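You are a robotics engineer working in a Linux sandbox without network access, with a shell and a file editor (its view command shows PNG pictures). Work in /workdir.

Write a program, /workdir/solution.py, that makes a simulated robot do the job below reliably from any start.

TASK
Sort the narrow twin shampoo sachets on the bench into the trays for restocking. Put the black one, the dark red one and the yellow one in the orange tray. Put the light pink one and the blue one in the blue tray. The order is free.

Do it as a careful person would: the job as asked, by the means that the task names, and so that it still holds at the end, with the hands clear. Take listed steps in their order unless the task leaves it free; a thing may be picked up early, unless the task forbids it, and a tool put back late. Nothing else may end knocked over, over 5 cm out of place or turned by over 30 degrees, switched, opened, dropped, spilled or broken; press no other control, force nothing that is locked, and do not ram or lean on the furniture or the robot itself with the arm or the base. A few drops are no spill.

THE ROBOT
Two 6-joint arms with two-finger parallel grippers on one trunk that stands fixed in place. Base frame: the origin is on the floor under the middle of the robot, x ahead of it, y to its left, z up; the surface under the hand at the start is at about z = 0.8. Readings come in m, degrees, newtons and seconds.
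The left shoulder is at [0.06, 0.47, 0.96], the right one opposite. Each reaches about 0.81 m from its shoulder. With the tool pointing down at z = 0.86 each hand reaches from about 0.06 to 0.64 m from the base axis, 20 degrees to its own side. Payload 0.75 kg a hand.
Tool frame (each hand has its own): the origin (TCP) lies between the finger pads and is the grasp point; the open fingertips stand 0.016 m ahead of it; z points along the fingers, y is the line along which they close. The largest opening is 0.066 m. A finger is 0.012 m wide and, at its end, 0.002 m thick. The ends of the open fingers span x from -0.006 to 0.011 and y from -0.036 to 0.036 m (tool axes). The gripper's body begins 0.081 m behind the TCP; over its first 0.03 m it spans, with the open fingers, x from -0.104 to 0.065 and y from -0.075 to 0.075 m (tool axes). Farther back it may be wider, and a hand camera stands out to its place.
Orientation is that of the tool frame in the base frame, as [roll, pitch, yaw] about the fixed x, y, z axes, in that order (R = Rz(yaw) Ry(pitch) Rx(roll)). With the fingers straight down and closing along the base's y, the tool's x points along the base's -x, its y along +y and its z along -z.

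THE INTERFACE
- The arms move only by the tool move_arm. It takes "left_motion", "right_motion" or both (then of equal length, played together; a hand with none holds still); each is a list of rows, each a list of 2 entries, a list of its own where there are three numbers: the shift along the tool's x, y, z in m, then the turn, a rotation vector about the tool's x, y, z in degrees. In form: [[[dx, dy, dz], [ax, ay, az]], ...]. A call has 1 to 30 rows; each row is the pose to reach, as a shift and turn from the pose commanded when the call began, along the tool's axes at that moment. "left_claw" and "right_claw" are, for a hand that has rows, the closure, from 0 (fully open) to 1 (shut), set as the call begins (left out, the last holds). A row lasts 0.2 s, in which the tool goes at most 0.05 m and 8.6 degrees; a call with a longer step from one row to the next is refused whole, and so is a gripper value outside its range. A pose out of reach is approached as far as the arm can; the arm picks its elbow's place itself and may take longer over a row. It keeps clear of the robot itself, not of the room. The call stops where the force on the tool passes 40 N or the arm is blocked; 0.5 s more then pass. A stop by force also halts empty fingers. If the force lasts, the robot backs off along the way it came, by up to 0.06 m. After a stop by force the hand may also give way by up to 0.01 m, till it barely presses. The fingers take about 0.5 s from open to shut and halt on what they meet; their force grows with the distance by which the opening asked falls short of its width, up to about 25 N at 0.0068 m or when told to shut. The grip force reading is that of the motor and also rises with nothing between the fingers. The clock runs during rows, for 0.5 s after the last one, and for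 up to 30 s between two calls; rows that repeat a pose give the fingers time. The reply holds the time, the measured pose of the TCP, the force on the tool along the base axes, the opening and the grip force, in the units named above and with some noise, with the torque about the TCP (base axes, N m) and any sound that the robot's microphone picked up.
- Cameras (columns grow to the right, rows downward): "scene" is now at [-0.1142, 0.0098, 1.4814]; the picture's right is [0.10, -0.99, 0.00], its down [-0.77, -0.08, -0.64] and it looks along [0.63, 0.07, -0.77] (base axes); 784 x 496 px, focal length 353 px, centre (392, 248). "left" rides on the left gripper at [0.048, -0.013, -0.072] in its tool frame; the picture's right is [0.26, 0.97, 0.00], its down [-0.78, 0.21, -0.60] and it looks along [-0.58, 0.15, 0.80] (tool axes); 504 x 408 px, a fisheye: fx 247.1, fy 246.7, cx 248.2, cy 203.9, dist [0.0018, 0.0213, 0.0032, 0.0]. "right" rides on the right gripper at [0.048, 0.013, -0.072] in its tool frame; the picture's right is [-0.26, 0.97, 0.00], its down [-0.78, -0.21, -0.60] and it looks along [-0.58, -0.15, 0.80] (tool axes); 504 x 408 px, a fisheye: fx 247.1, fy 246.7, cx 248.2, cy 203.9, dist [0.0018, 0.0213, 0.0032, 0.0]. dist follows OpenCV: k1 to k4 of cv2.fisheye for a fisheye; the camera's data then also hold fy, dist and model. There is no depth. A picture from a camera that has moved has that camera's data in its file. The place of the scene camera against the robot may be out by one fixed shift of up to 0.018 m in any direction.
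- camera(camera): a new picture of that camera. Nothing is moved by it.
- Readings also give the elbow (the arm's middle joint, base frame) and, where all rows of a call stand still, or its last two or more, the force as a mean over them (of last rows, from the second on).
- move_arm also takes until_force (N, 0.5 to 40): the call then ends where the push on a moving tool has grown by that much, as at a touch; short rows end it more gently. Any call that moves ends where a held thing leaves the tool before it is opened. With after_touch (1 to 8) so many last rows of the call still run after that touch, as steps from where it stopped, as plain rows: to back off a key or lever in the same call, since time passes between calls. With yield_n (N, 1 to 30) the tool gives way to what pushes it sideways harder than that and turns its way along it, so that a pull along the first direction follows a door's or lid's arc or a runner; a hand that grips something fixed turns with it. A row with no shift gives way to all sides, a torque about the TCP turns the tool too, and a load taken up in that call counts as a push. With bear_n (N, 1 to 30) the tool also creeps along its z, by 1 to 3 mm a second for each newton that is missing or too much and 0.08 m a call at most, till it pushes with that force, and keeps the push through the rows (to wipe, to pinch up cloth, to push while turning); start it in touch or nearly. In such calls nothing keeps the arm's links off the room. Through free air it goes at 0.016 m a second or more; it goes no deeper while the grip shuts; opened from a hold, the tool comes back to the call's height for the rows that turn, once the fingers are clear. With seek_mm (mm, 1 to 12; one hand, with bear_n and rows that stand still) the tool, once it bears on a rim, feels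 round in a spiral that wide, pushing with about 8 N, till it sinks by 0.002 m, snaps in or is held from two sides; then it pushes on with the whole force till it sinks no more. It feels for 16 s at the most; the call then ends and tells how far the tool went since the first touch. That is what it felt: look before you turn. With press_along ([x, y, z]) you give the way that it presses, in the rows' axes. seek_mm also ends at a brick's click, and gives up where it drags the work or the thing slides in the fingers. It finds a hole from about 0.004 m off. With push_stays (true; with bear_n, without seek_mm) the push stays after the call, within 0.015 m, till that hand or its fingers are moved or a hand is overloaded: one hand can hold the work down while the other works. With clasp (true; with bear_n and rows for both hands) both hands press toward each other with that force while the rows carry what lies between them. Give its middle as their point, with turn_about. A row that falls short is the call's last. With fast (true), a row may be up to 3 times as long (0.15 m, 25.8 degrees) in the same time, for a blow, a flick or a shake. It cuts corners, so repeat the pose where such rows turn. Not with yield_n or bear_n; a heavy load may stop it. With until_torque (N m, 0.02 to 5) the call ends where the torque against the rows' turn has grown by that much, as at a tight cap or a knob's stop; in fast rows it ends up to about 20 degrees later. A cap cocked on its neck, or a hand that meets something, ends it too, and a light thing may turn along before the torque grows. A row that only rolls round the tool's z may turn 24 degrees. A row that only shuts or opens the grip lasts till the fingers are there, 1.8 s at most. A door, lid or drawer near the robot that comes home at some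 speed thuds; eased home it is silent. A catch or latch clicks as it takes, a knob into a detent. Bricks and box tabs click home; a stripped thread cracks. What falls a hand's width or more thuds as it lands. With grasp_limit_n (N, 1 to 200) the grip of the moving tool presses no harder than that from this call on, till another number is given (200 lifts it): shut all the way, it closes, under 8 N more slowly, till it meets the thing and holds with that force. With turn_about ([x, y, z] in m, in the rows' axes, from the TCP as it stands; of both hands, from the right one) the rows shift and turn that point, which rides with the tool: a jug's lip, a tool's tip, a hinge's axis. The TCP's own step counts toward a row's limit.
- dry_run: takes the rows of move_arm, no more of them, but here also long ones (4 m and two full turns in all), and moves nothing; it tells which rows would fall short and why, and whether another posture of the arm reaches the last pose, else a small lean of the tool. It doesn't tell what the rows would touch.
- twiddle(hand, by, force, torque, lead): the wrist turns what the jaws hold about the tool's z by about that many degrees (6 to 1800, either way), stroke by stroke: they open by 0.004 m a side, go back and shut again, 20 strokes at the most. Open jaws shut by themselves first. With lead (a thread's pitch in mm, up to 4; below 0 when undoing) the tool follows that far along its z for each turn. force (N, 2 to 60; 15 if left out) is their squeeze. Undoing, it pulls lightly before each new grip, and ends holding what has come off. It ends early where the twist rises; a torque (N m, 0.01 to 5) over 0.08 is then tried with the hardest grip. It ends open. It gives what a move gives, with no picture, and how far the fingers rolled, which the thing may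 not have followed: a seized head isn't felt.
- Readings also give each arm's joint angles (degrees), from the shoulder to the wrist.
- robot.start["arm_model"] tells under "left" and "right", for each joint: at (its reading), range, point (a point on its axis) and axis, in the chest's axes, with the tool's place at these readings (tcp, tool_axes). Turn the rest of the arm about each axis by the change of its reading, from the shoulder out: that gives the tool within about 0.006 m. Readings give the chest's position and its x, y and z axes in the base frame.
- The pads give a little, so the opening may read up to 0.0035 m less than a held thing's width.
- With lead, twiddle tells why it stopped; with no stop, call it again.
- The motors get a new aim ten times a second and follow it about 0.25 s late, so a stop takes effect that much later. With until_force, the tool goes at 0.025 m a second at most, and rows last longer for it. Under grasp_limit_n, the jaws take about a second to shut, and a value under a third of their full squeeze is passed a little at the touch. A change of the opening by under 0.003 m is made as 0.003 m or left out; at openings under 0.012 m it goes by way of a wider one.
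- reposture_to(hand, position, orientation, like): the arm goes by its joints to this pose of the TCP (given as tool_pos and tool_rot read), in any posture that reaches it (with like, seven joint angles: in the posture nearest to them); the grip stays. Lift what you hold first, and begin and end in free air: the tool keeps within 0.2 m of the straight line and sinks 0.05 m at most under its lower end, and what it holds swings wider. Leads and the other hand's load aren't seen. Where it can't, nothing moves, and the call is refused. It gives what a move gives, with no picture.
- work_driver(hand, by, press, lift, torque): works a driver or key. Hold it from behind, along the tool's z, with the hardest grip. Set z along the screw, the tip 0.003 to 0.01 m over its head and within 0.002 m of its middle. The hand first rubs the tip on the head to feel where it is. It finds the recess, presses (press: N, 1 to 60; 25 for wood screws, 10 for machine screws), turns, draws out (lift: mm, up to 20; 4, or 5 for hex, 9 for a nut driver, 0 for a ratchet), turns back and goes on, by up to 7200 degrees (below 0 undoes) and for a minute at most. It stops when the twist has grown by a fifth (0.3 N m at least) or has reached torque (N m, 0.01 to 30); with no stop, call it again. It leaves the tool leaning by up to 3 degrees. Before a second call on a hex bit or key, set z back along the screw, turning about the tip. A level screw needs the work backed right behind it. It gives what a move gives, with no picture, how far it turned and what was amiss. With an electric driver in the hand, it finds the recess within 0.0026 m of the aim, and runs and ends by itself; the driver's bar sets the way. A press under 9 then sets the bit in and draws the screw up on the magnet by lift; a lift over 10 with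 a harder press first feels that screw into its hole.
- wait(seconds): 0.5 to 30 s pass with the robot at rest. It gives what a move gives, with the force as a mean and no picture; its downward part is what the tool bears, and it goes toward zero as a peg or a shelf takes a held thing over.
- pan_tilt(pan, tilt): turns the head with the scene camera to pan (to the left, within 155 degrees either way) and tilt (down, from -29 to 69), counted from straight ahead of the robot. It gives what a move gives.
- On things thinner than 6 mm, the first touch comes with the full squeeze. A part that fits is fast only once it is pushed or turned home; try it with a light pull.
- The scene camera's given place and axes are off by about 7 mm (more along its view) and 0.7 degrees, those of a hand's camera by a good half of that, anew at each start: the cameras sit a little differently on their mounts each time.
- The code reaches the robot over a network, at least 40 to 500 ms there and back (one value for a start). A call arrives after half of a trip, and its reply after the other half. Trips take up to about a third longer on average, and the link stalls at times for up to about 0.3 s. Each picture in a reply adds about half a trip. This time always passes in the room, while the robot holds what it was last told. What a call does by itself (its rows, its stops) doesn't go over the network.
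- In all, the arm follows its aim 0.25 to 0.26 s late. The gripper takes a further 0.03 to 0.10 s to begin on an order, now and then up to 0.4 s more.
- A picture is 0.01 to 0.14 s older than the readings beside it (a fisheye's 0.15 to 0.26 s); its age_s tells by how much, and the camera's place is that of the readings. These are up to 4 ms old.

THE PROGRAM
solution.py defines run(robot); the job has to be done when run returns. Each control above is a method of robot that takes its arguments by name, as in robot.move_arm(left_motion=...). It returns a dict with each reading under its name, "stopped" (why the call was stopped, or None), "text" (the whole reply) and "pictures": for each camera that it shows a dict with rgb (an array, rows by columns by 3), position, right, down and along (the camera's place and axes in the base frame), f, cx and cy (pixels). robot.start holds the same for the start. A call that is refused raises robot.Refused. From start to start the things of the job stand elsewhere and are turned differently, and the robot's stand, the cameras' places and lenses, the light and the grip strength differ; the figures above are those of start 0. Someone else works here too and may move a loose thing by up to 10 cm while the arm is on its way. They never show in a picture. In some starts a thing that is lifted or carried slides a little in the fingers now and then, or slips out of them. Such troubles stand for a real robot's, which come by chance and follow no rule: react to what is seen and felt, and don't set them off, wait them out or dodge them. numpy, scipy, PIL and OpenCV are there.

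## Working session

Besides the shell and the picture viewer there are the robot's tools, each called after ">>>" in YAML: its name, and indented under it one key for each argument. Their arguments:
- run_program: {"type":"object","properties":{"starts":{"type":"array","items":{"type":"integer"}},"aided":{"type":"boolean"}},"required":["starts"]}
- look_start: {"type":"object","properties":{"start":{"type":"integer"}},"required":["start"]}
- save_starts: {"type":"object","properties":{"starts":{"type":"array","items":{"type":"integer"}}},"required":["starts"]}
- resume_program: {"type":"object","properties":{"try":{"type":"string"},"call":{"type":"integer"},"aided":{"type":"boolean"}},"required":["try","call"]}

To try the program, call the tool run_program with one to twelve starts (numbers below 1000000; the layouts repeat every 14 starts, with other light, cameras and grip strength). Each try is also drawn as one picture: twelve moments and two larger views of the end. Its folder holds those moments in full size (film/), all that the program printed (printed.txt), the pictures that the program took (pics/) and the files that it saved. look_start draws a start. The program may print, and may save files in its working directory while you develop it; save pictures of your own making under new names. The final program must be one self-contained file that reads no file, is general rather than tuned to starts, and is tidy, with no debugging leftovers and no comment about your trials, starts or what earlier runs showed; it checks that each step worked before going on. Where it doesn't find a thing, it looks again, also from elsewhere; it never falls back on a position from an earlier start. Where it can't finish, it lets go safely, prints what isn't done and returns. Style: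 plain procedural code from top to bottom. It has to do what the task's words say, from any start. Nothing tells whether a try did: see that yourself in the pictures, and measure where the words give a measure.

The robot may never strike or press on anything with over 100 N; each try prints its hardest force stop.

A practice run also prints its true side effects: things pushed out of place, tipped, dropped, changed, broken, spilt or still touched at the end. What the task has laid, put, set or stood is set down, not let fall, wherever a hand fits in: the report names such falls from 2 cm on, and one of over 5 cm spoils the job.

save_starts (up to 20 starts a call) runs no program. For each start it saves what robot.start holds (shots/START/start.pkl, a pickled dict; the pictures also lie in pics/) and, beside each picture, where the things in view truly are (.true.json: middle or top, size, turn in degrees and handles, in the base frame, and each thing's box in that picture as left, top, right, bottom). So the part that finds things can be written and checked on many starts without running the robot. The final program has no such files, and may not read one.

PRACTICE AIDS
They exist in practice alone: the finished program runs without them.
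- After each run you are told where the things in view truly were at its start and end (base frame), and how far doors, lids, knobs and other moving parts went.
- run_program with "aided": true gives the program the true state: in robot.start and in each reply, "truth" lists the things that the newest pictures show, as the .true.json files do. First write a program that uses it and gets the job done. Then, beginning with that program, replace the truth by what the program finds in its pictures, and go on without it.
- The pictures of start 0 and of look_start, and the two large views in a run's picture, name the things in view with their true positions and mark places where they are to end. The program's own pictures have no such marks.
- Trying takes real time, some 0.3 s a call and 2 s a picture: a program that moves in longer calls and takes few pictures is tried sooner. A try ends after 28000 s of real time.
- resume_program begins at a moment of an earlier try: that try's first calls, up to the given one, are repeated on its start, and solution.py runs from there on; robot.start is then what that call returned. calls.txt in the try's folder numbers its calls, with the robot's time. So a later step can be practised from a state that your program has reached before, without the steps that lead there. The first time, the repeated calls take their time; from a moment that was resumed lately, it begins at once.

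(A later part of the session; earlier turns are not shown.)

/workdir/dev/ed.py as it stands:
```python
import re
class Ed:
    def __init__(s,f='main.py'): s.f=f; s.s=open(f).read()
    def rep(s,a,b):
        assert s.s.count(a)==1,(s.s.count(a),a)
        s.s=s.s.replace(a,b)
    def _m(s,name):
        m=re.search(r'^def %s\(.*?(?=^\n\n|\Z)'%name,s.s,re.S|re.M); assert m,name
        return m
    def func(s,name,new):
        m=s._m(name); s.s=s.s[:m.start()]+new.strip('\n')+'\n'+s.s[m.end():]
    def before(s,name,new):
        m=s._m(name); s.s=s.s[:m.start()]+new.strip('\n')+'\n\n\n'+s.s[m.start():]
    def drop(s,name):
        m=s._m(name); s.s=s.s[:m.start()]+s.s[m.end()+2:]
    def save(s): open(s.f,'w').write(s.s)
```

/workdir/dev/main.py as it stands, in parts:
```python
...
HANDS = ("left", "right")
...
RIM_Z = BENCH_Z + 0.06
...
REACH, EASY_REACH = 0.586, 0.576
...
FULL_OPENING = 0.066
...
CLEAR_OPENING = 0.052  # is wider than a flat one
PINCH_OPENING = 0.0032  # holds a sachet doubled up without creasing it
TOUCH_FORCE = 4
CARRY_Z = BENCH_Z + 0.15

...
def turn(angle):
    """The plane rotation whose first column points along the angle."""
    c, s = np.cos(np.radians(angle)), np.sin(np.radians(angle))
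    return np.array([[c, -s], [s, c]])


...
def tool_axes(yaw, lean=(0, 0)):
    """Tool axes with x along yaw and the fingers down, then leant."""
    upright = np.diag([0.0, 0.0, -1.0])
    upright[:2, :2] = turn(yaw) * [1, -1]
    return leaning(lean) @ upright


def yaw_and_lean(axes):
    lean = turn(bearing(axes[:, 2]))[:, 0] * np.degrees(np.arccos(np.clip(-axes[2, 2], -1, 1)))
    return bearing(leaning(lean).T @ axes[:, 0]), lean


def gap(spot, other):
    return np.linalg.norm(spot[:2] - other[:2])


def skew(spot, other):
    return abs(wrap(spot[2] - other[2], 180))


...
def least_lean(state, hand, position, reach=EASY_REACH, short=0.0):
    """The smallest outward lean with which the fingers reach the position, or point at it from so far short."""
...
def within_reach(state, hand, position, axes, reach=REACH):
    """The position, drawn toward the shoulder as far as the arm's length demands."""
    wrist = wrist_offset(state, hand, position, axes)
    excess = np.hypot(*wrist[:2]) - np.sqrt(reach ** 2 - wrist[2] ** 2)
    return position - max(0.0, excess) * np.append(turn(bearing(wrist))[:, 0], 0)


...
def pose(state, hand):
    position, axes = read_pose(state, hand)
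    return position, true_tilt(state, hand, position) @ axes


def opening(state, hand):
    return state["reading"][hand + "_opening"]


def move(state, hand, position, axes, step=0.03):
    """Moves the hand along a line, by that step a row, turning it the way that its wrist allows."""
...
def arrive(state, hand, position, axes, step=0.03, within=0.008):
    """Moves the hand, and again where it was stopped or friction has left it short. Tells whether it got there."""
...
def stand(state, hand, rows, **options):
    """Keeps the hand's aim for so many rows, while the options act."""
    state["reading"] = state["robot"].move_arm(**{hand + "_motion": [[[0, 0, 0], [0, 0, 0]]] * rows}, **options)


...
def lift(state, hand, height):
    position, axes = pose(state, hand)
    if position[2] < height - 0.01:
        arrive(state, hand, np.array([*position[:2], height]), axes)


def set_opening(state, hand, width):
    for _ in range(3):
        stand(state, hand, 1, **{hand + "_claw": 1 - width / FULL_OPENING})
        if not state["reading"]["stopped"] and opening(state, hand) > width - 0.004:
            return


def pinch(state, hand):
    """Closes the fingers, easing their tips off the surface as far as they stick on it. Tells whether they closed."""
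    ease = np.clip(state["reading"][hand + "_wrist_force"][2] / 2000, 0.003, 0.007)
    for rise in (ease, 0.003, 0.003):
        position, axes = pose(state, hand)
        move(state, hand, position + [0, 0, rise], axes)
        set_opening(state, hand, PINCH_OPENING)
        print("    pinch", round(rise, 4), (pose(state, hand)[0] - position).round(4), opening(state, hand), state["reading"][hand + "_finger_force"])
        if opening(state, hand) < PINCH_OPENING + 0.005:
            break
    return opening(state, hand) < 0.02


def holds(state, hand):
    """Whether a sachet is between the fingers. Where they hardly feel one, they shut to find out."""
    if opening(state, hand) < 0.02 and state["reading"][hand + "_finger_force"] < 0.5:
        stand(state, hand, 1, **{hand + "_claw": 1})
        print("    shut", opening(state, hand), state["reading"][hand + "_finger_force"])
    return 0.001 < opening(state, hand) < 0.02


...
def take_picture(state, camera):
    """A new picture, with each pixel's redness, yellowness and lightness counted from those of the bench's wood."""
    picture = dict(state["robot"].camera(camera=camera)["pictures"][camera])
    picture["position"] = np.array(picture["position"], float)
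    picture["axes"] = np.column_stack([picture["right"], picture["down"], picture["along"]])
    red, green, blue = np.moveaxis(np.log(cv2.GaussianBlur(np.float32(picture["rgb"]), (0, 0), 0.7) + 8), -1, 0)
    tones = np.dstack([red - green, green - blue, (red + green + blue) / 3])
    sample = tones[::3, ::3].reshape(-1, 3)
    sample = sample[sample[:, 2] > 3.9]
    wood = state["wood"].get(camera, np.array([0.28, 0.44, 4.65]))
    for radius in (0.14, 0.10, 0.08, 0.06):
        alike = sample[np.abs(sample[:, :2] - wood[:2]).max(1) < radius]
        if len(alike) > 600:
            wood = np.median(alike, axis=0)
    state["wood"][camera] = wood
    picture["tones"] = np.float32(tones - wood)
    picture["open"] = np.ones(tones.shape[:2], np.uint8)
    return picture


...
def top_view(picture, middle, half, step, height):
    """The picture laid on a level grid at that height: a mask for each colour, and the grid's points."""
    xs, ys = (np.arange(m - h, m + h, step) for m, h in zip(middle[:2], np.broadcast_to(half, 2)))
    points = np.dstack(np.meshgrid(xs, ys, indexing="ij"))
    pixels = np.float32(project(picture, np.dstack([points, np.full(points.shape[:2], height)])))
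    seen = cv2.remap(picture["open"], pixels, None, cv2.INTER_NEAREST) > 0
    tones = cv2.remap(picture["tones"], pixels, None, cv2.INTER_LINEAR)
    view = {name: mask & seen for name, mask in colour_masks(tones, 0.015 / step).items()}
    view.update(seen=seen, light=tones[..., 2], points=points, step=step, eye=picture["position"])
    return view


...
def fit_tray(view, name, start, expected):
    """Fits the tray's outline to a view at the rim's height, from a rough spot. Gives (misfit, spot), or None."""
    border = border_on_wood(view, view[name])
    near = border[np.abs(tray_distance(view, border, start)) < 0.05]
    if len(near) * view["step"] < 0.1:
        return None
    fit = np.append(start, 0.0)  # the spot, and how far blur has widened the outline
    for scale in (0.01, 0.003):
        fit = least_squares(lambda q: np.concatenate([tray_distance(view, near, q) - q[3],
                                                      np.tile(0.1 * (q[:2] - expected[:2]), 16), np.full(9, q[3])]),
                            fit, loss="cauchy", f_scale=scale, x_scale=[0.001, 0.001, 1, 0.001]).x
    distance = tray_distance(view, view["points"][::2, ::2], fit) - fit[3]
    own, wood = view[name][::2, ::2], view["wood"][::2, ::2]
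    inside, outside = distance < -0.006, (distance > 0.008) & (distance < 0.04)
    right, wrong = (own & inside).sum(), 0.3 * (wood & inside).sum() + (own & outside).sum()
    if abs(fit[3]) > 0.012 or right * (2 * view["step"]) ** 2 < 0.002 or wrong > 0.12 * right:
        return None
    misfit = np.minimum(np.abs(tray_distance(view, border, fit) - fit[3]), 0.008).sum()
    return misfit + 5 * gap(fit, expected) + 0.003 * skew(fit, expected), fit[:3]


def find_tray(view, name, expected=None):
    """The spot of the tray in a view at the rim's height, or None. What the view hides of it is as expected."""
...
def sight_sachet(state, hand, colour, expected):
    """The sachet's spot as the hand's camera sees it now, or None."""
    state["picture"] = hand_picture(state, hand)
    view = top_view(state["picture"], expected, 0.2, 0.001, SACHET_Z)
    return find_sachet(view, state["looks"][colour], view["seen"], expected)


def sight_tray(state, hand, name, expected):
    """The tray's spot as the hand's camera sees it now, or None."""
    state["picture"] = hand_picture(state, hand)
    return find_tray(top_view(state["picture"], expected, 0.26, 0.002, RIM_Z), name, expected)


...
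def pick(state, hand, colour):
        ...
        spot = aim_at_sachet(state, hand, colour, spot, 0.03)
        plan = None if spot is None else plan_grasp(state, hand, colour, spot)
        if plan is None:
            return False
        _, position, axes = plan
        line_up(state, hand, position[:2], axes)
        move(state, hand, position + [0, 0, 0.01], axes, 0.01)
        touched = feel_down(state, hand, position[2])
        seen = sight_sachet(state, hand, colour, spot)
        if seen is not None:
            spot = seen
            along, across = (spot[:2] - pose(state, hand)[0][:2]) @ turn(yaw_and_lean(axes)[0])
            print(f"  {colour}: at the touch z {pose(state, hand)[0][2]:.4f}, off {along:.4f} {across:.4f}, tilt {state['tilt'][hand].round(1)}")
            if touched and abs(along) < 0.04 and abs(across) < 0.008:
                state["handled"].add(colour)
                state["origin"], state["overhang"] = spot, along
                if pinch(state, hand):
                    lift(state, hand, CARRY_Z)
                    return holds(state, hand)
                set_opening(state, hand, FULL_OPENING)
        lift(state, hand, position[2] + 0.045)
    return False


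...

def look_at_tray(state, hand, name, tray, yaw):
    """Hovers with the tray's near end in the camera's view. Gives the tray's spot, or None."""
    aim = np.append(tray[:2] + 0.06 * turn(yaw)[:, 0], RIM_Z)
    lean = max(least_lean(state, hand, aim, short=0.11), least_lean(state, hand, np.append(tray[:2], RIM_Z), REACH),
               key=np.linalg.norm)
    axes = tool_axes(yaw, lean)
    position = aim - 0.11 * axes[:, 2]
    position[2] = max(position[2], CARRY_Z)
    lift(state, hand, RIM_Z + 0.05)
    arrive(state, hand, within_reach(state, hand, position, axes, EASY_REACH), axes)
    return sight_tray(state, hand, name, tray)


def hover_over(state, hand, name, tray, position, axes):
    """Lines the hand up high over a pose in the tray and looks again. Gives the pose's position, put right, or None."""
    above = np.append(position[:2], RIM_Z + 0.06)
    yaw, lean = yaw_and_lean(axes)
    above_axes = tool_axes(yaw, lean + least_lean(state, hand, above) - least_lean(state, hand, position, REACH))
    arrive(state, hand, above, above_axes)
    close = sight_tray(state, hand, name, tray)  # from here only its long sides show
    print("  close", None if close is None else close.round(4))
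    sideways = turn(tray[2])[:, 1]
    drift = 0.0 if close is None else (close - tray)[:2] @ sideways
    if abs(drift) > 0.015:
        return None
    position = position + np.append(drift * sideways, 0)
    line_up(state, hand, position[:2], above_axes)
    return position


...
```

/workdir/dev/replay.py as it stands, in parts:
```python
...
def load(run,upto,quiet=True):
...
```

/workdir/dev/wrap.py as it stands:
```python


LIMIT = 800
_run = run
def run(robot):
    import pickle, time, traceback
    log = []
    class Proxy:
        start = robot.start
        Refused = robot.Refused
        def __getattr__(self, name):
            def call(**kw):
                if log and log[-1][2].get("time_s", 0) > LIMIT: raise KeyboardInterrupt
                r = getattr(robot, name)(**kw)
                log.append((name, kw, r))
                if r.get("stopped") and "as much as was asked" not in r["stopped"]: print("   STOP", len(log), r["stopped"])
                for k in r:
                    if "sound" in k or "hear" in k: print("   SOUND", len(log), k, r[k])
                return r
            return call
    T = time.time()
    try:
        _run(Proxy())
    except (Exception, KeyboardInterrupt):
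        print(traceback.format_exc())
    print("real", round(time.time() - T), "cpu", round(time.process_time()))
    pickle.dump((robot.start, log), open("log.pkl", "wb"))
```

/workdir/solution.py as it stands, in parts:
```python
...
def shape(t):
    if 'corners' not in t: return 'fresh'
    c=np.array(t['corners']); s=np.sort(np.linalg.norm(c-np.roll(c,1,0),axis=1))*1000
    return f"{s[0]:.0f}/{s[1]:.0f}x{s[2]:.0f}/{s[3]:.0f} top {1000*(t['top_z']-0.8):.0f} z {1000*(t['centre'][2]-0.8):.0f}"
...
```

```bash
cd /workdir/dev; cat > e8.py <<'E'
from ed import Ed
e=Ed()
e.rep('''PINCH_OPENING = 0.0032  # holds a sachet doubled up without creasing it
TOUCH_FORCE = 4
''','''FOLD_OPENING = 0.006  # doubles a flat one up
TOUCH_FORCE, GRIP_FORCE, NO_LIMIT = 4, 5, 200
''')
e.func('set_opening','''
def set_opening(state, hand, width):
    for _ in range(3):
        stand(state, hand, 1, grasp_limit_n=NO_LIMIT, **{hand + "_claw": 1 - width / FULL_OPENING})
        if not state["reading"]["stopped"] and opening(state, hand) > width - 0.005:
            return
''')
e.func('pinch','''
def pinch(state, hand):
    """Doubles the sachet up, easing the fingertips off the bench as far as they stick on it, and grips it gently."""
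    ease = np.clip(state["reading"][hand + "_wrist_force"][2] / 2000, 0.003, 0.007)
    for rise in (ease, 0.003, 0.003):
        position, axes = pose(state, hand)
        move(state, hand, position + [0, 0, rise], axes)
        set_opening(state, hand, FOLD_OPENING)
        print("    pinch", round(rise, 4), (pose(state, hand)[0] - position).round(4), opening(state, hand), state["reading"][hand + "_finger_force"])
        if opening(state, hand) < FOLD_OPENING + 0.005:
            break
    for _ in range(3):
        stand(state, hand, 2, grasp_limit_n=GRIP_FORCE, **{hand + "_claw": 1})
        if not state["reading"]["stopped"]:
            break
''')
e.func('holds','''
def holds(state, hand):
    return 0.0005 < opening(state, hand) < 0.02
''')
e.rep('''        seen = sight_sachet(state, hand, colour, spot)
        if seen is not None:
            spot = seen
            along, across = (spot[:2] - pose(state, hand)[0][:2]) @ turn(yaw_and_lean(axes)[0])
            print(f"  {colour}: at the touch z {pose(state, hand)[0][2]:.4f}, off {along:.4f} {across:.4f}, tilt {state['tilt'][hand].round(1)}")
            if touched and abs(along) < 0.04 and abs(across) < 0.008:
                state["handled"].add(colour)
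                state["origin"], state["overhang"] = spot, along
                if pinch(state, hand):
                    lift(state, hand, CARRY_Z)
                    return holds(state, hand)
                set_opening(state, hand, FULL_OPENING)
''','''        seen = sight_sachet(state, hand, colour, spot)  # a leaning hand sees too little of it from here
        spot = spot if seen is None else seen
        along, across = (spot[:2] - pose(state, hand)[0][:2]) @ turn(yaw_and_lean(axes)[0])
        print(f"  {colour}: at the touch z {pose(state, hand)[0][2]:.4f}, off {along:.4f} {across:.4f}, tilt {state['tilt'][hand].round(1)}", "UNSEEN" * (seen is None))
        if touched and abs(along) < 0.04 and abs(across) < 0.008:
            state["handled"].add(colour)
            state["origin"], state["overhang"] = spot, along
            pinch(state, hand)
            if holds(state, hand):
                lift(state, hand, CARRY_Z)
                return holds(state, hand)
            set_opening(state, hand, FULL_OPENING)
''')
e.rep('''    own, wood = view[name][::2, ::2], view["wood"][::2, ::2]
''','''    own, wood = view[name][::2, ::2], view["wood"][::2, ::2] & (not view["laden"])  # a held sachet mirrors the wood
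''')
e.rep('''    view.update(seen=seen, light=tones[..., 2], points=points, step=step, eye=picture["position"])
''','''    view.update(seen=seen, light=tones[..., 2], points=points, step=step, eye=picture["position"],
                laden=picture["laden"])
''')
e.rep('''    picture["open"] = np.ones(tones.shape[:2], np.uint8)
''','''    picture["open"] = np.ones(tones.shape[:2], np.uint8)
    picture["laden"] = camera in HANDS and holds(state, camera)
''')
e.func('look_at_tray','''
def look_at_tray(state, hand, name, expected, yaw):
    """Hovers with the tray's near end in the camera's view, if need be from several sides. Gives its spot, or None."""
    lift(state, hand, RIM_Z + 0.05)
    for aside in (0, 0.04, -0.04):
        aim = np.append(expected[:2] + turn(yaw) @ [0.06, aside], RIM_Z)
        lean = max(least_lean(state, hand, aim, short=0.11),
                   least_lean(state, hand, np.append(expected[:2], RIM_Z), REACH), key=np.linalg.norm)
        axes = tool_axes(yaw, lean)
        position = aim - 0.11 * axes[:, 2]
        position[2] = max(position[2], CARRY_Z)
        arrive(state, hand, within_reach(state, hand, position, axes, EASY_REACH), axes)
        tray = sight_tray(state, hand, name, expected)
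        if tray is not None:
            return tray
        print("  tray not seen", aside)
    return None
''')
e.rep('''    drift = 0.0 if close is None else (close - tray)[:2] @ sideways
''','''    drift = 0.0 if close is None or skew(close, tray) > 15 else (close - tray)[:2] @ sideways
''')
e.save()
E
PYTHONPATH=. python e8.py
cat > t32.py <<'E'
"""tray fits in all laden pictures of some runs: old check against new"""
import sys,pickle,glob,types,numpy as np,io,contextlib
np.set_printoptions(precision=3,suppress=True,linewidth=200)
import main as N
for pre in sys.argv[1:]:
  for f in sorted(glob.glob(f'/workdir/runs/{pre}*/log.pkl')):
    run=f.split('/')[-2]
    st,L=pickle.load(open(f,'rb'))
    src=open(f'/workdir/runs/{run}/solution.py').read().split('\nLIMIT = ')[0]
    M=types.ModuleType('m'); exec(src,M.__dict__)
    old=M.sight_tray; out=[]
    class R:
        start=st; n=0
        class Refused(Exception): pass
        def __getattr__(s,name):
            def call(**kw):
                n,k,r=L[R.n]; R.n+=1; assert n==name
                return r
            return call
    def st_(state,hand,name,expected):
        a=old(state,hand,name,expected)
        if M.opening(state,hand)<0.02:
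            pic=dict(state['picture'],laden=True)
            b=N.find_tray(N.top_view(pic,expected,0.26,0.002,N.RIM_Z),name,expected)
            if (a is None)!=(b is None) or (a is not None and N.gap(a,b)>0.002): out.append((R.n,expected,a,b))
            else: out.append(None)
        return a
    M.sight_tray=st_
    with contextlib.redirect_stdout(io.StringIO()): M.run(R())
    print(run,len(out))
    for o in out:
        if o: print('   ',*o)
E
ls ../runs/017* -d | xargs -n1 basename | xargs -P4 -n1 python t32.py
```

```text
017_start29 10
017_start28 10
017_start31 10
017_start32 10
017_start33 15
017_start30 10
    270 [  0.607   0.109 269.278] None [  0.598   0.115 269.304]
    317 [  0.609   0.11  269.204] None [  0.603   0.113 268.261]
017_start34 10
```

```bash
cd /workdir/dev; cat main.py wrap.py > ../solution.py; python -c "import ast;ast.parse(open('/workdir/solution.py').read())"; cp main.py main_v7.py
```

```text
(no output)
```

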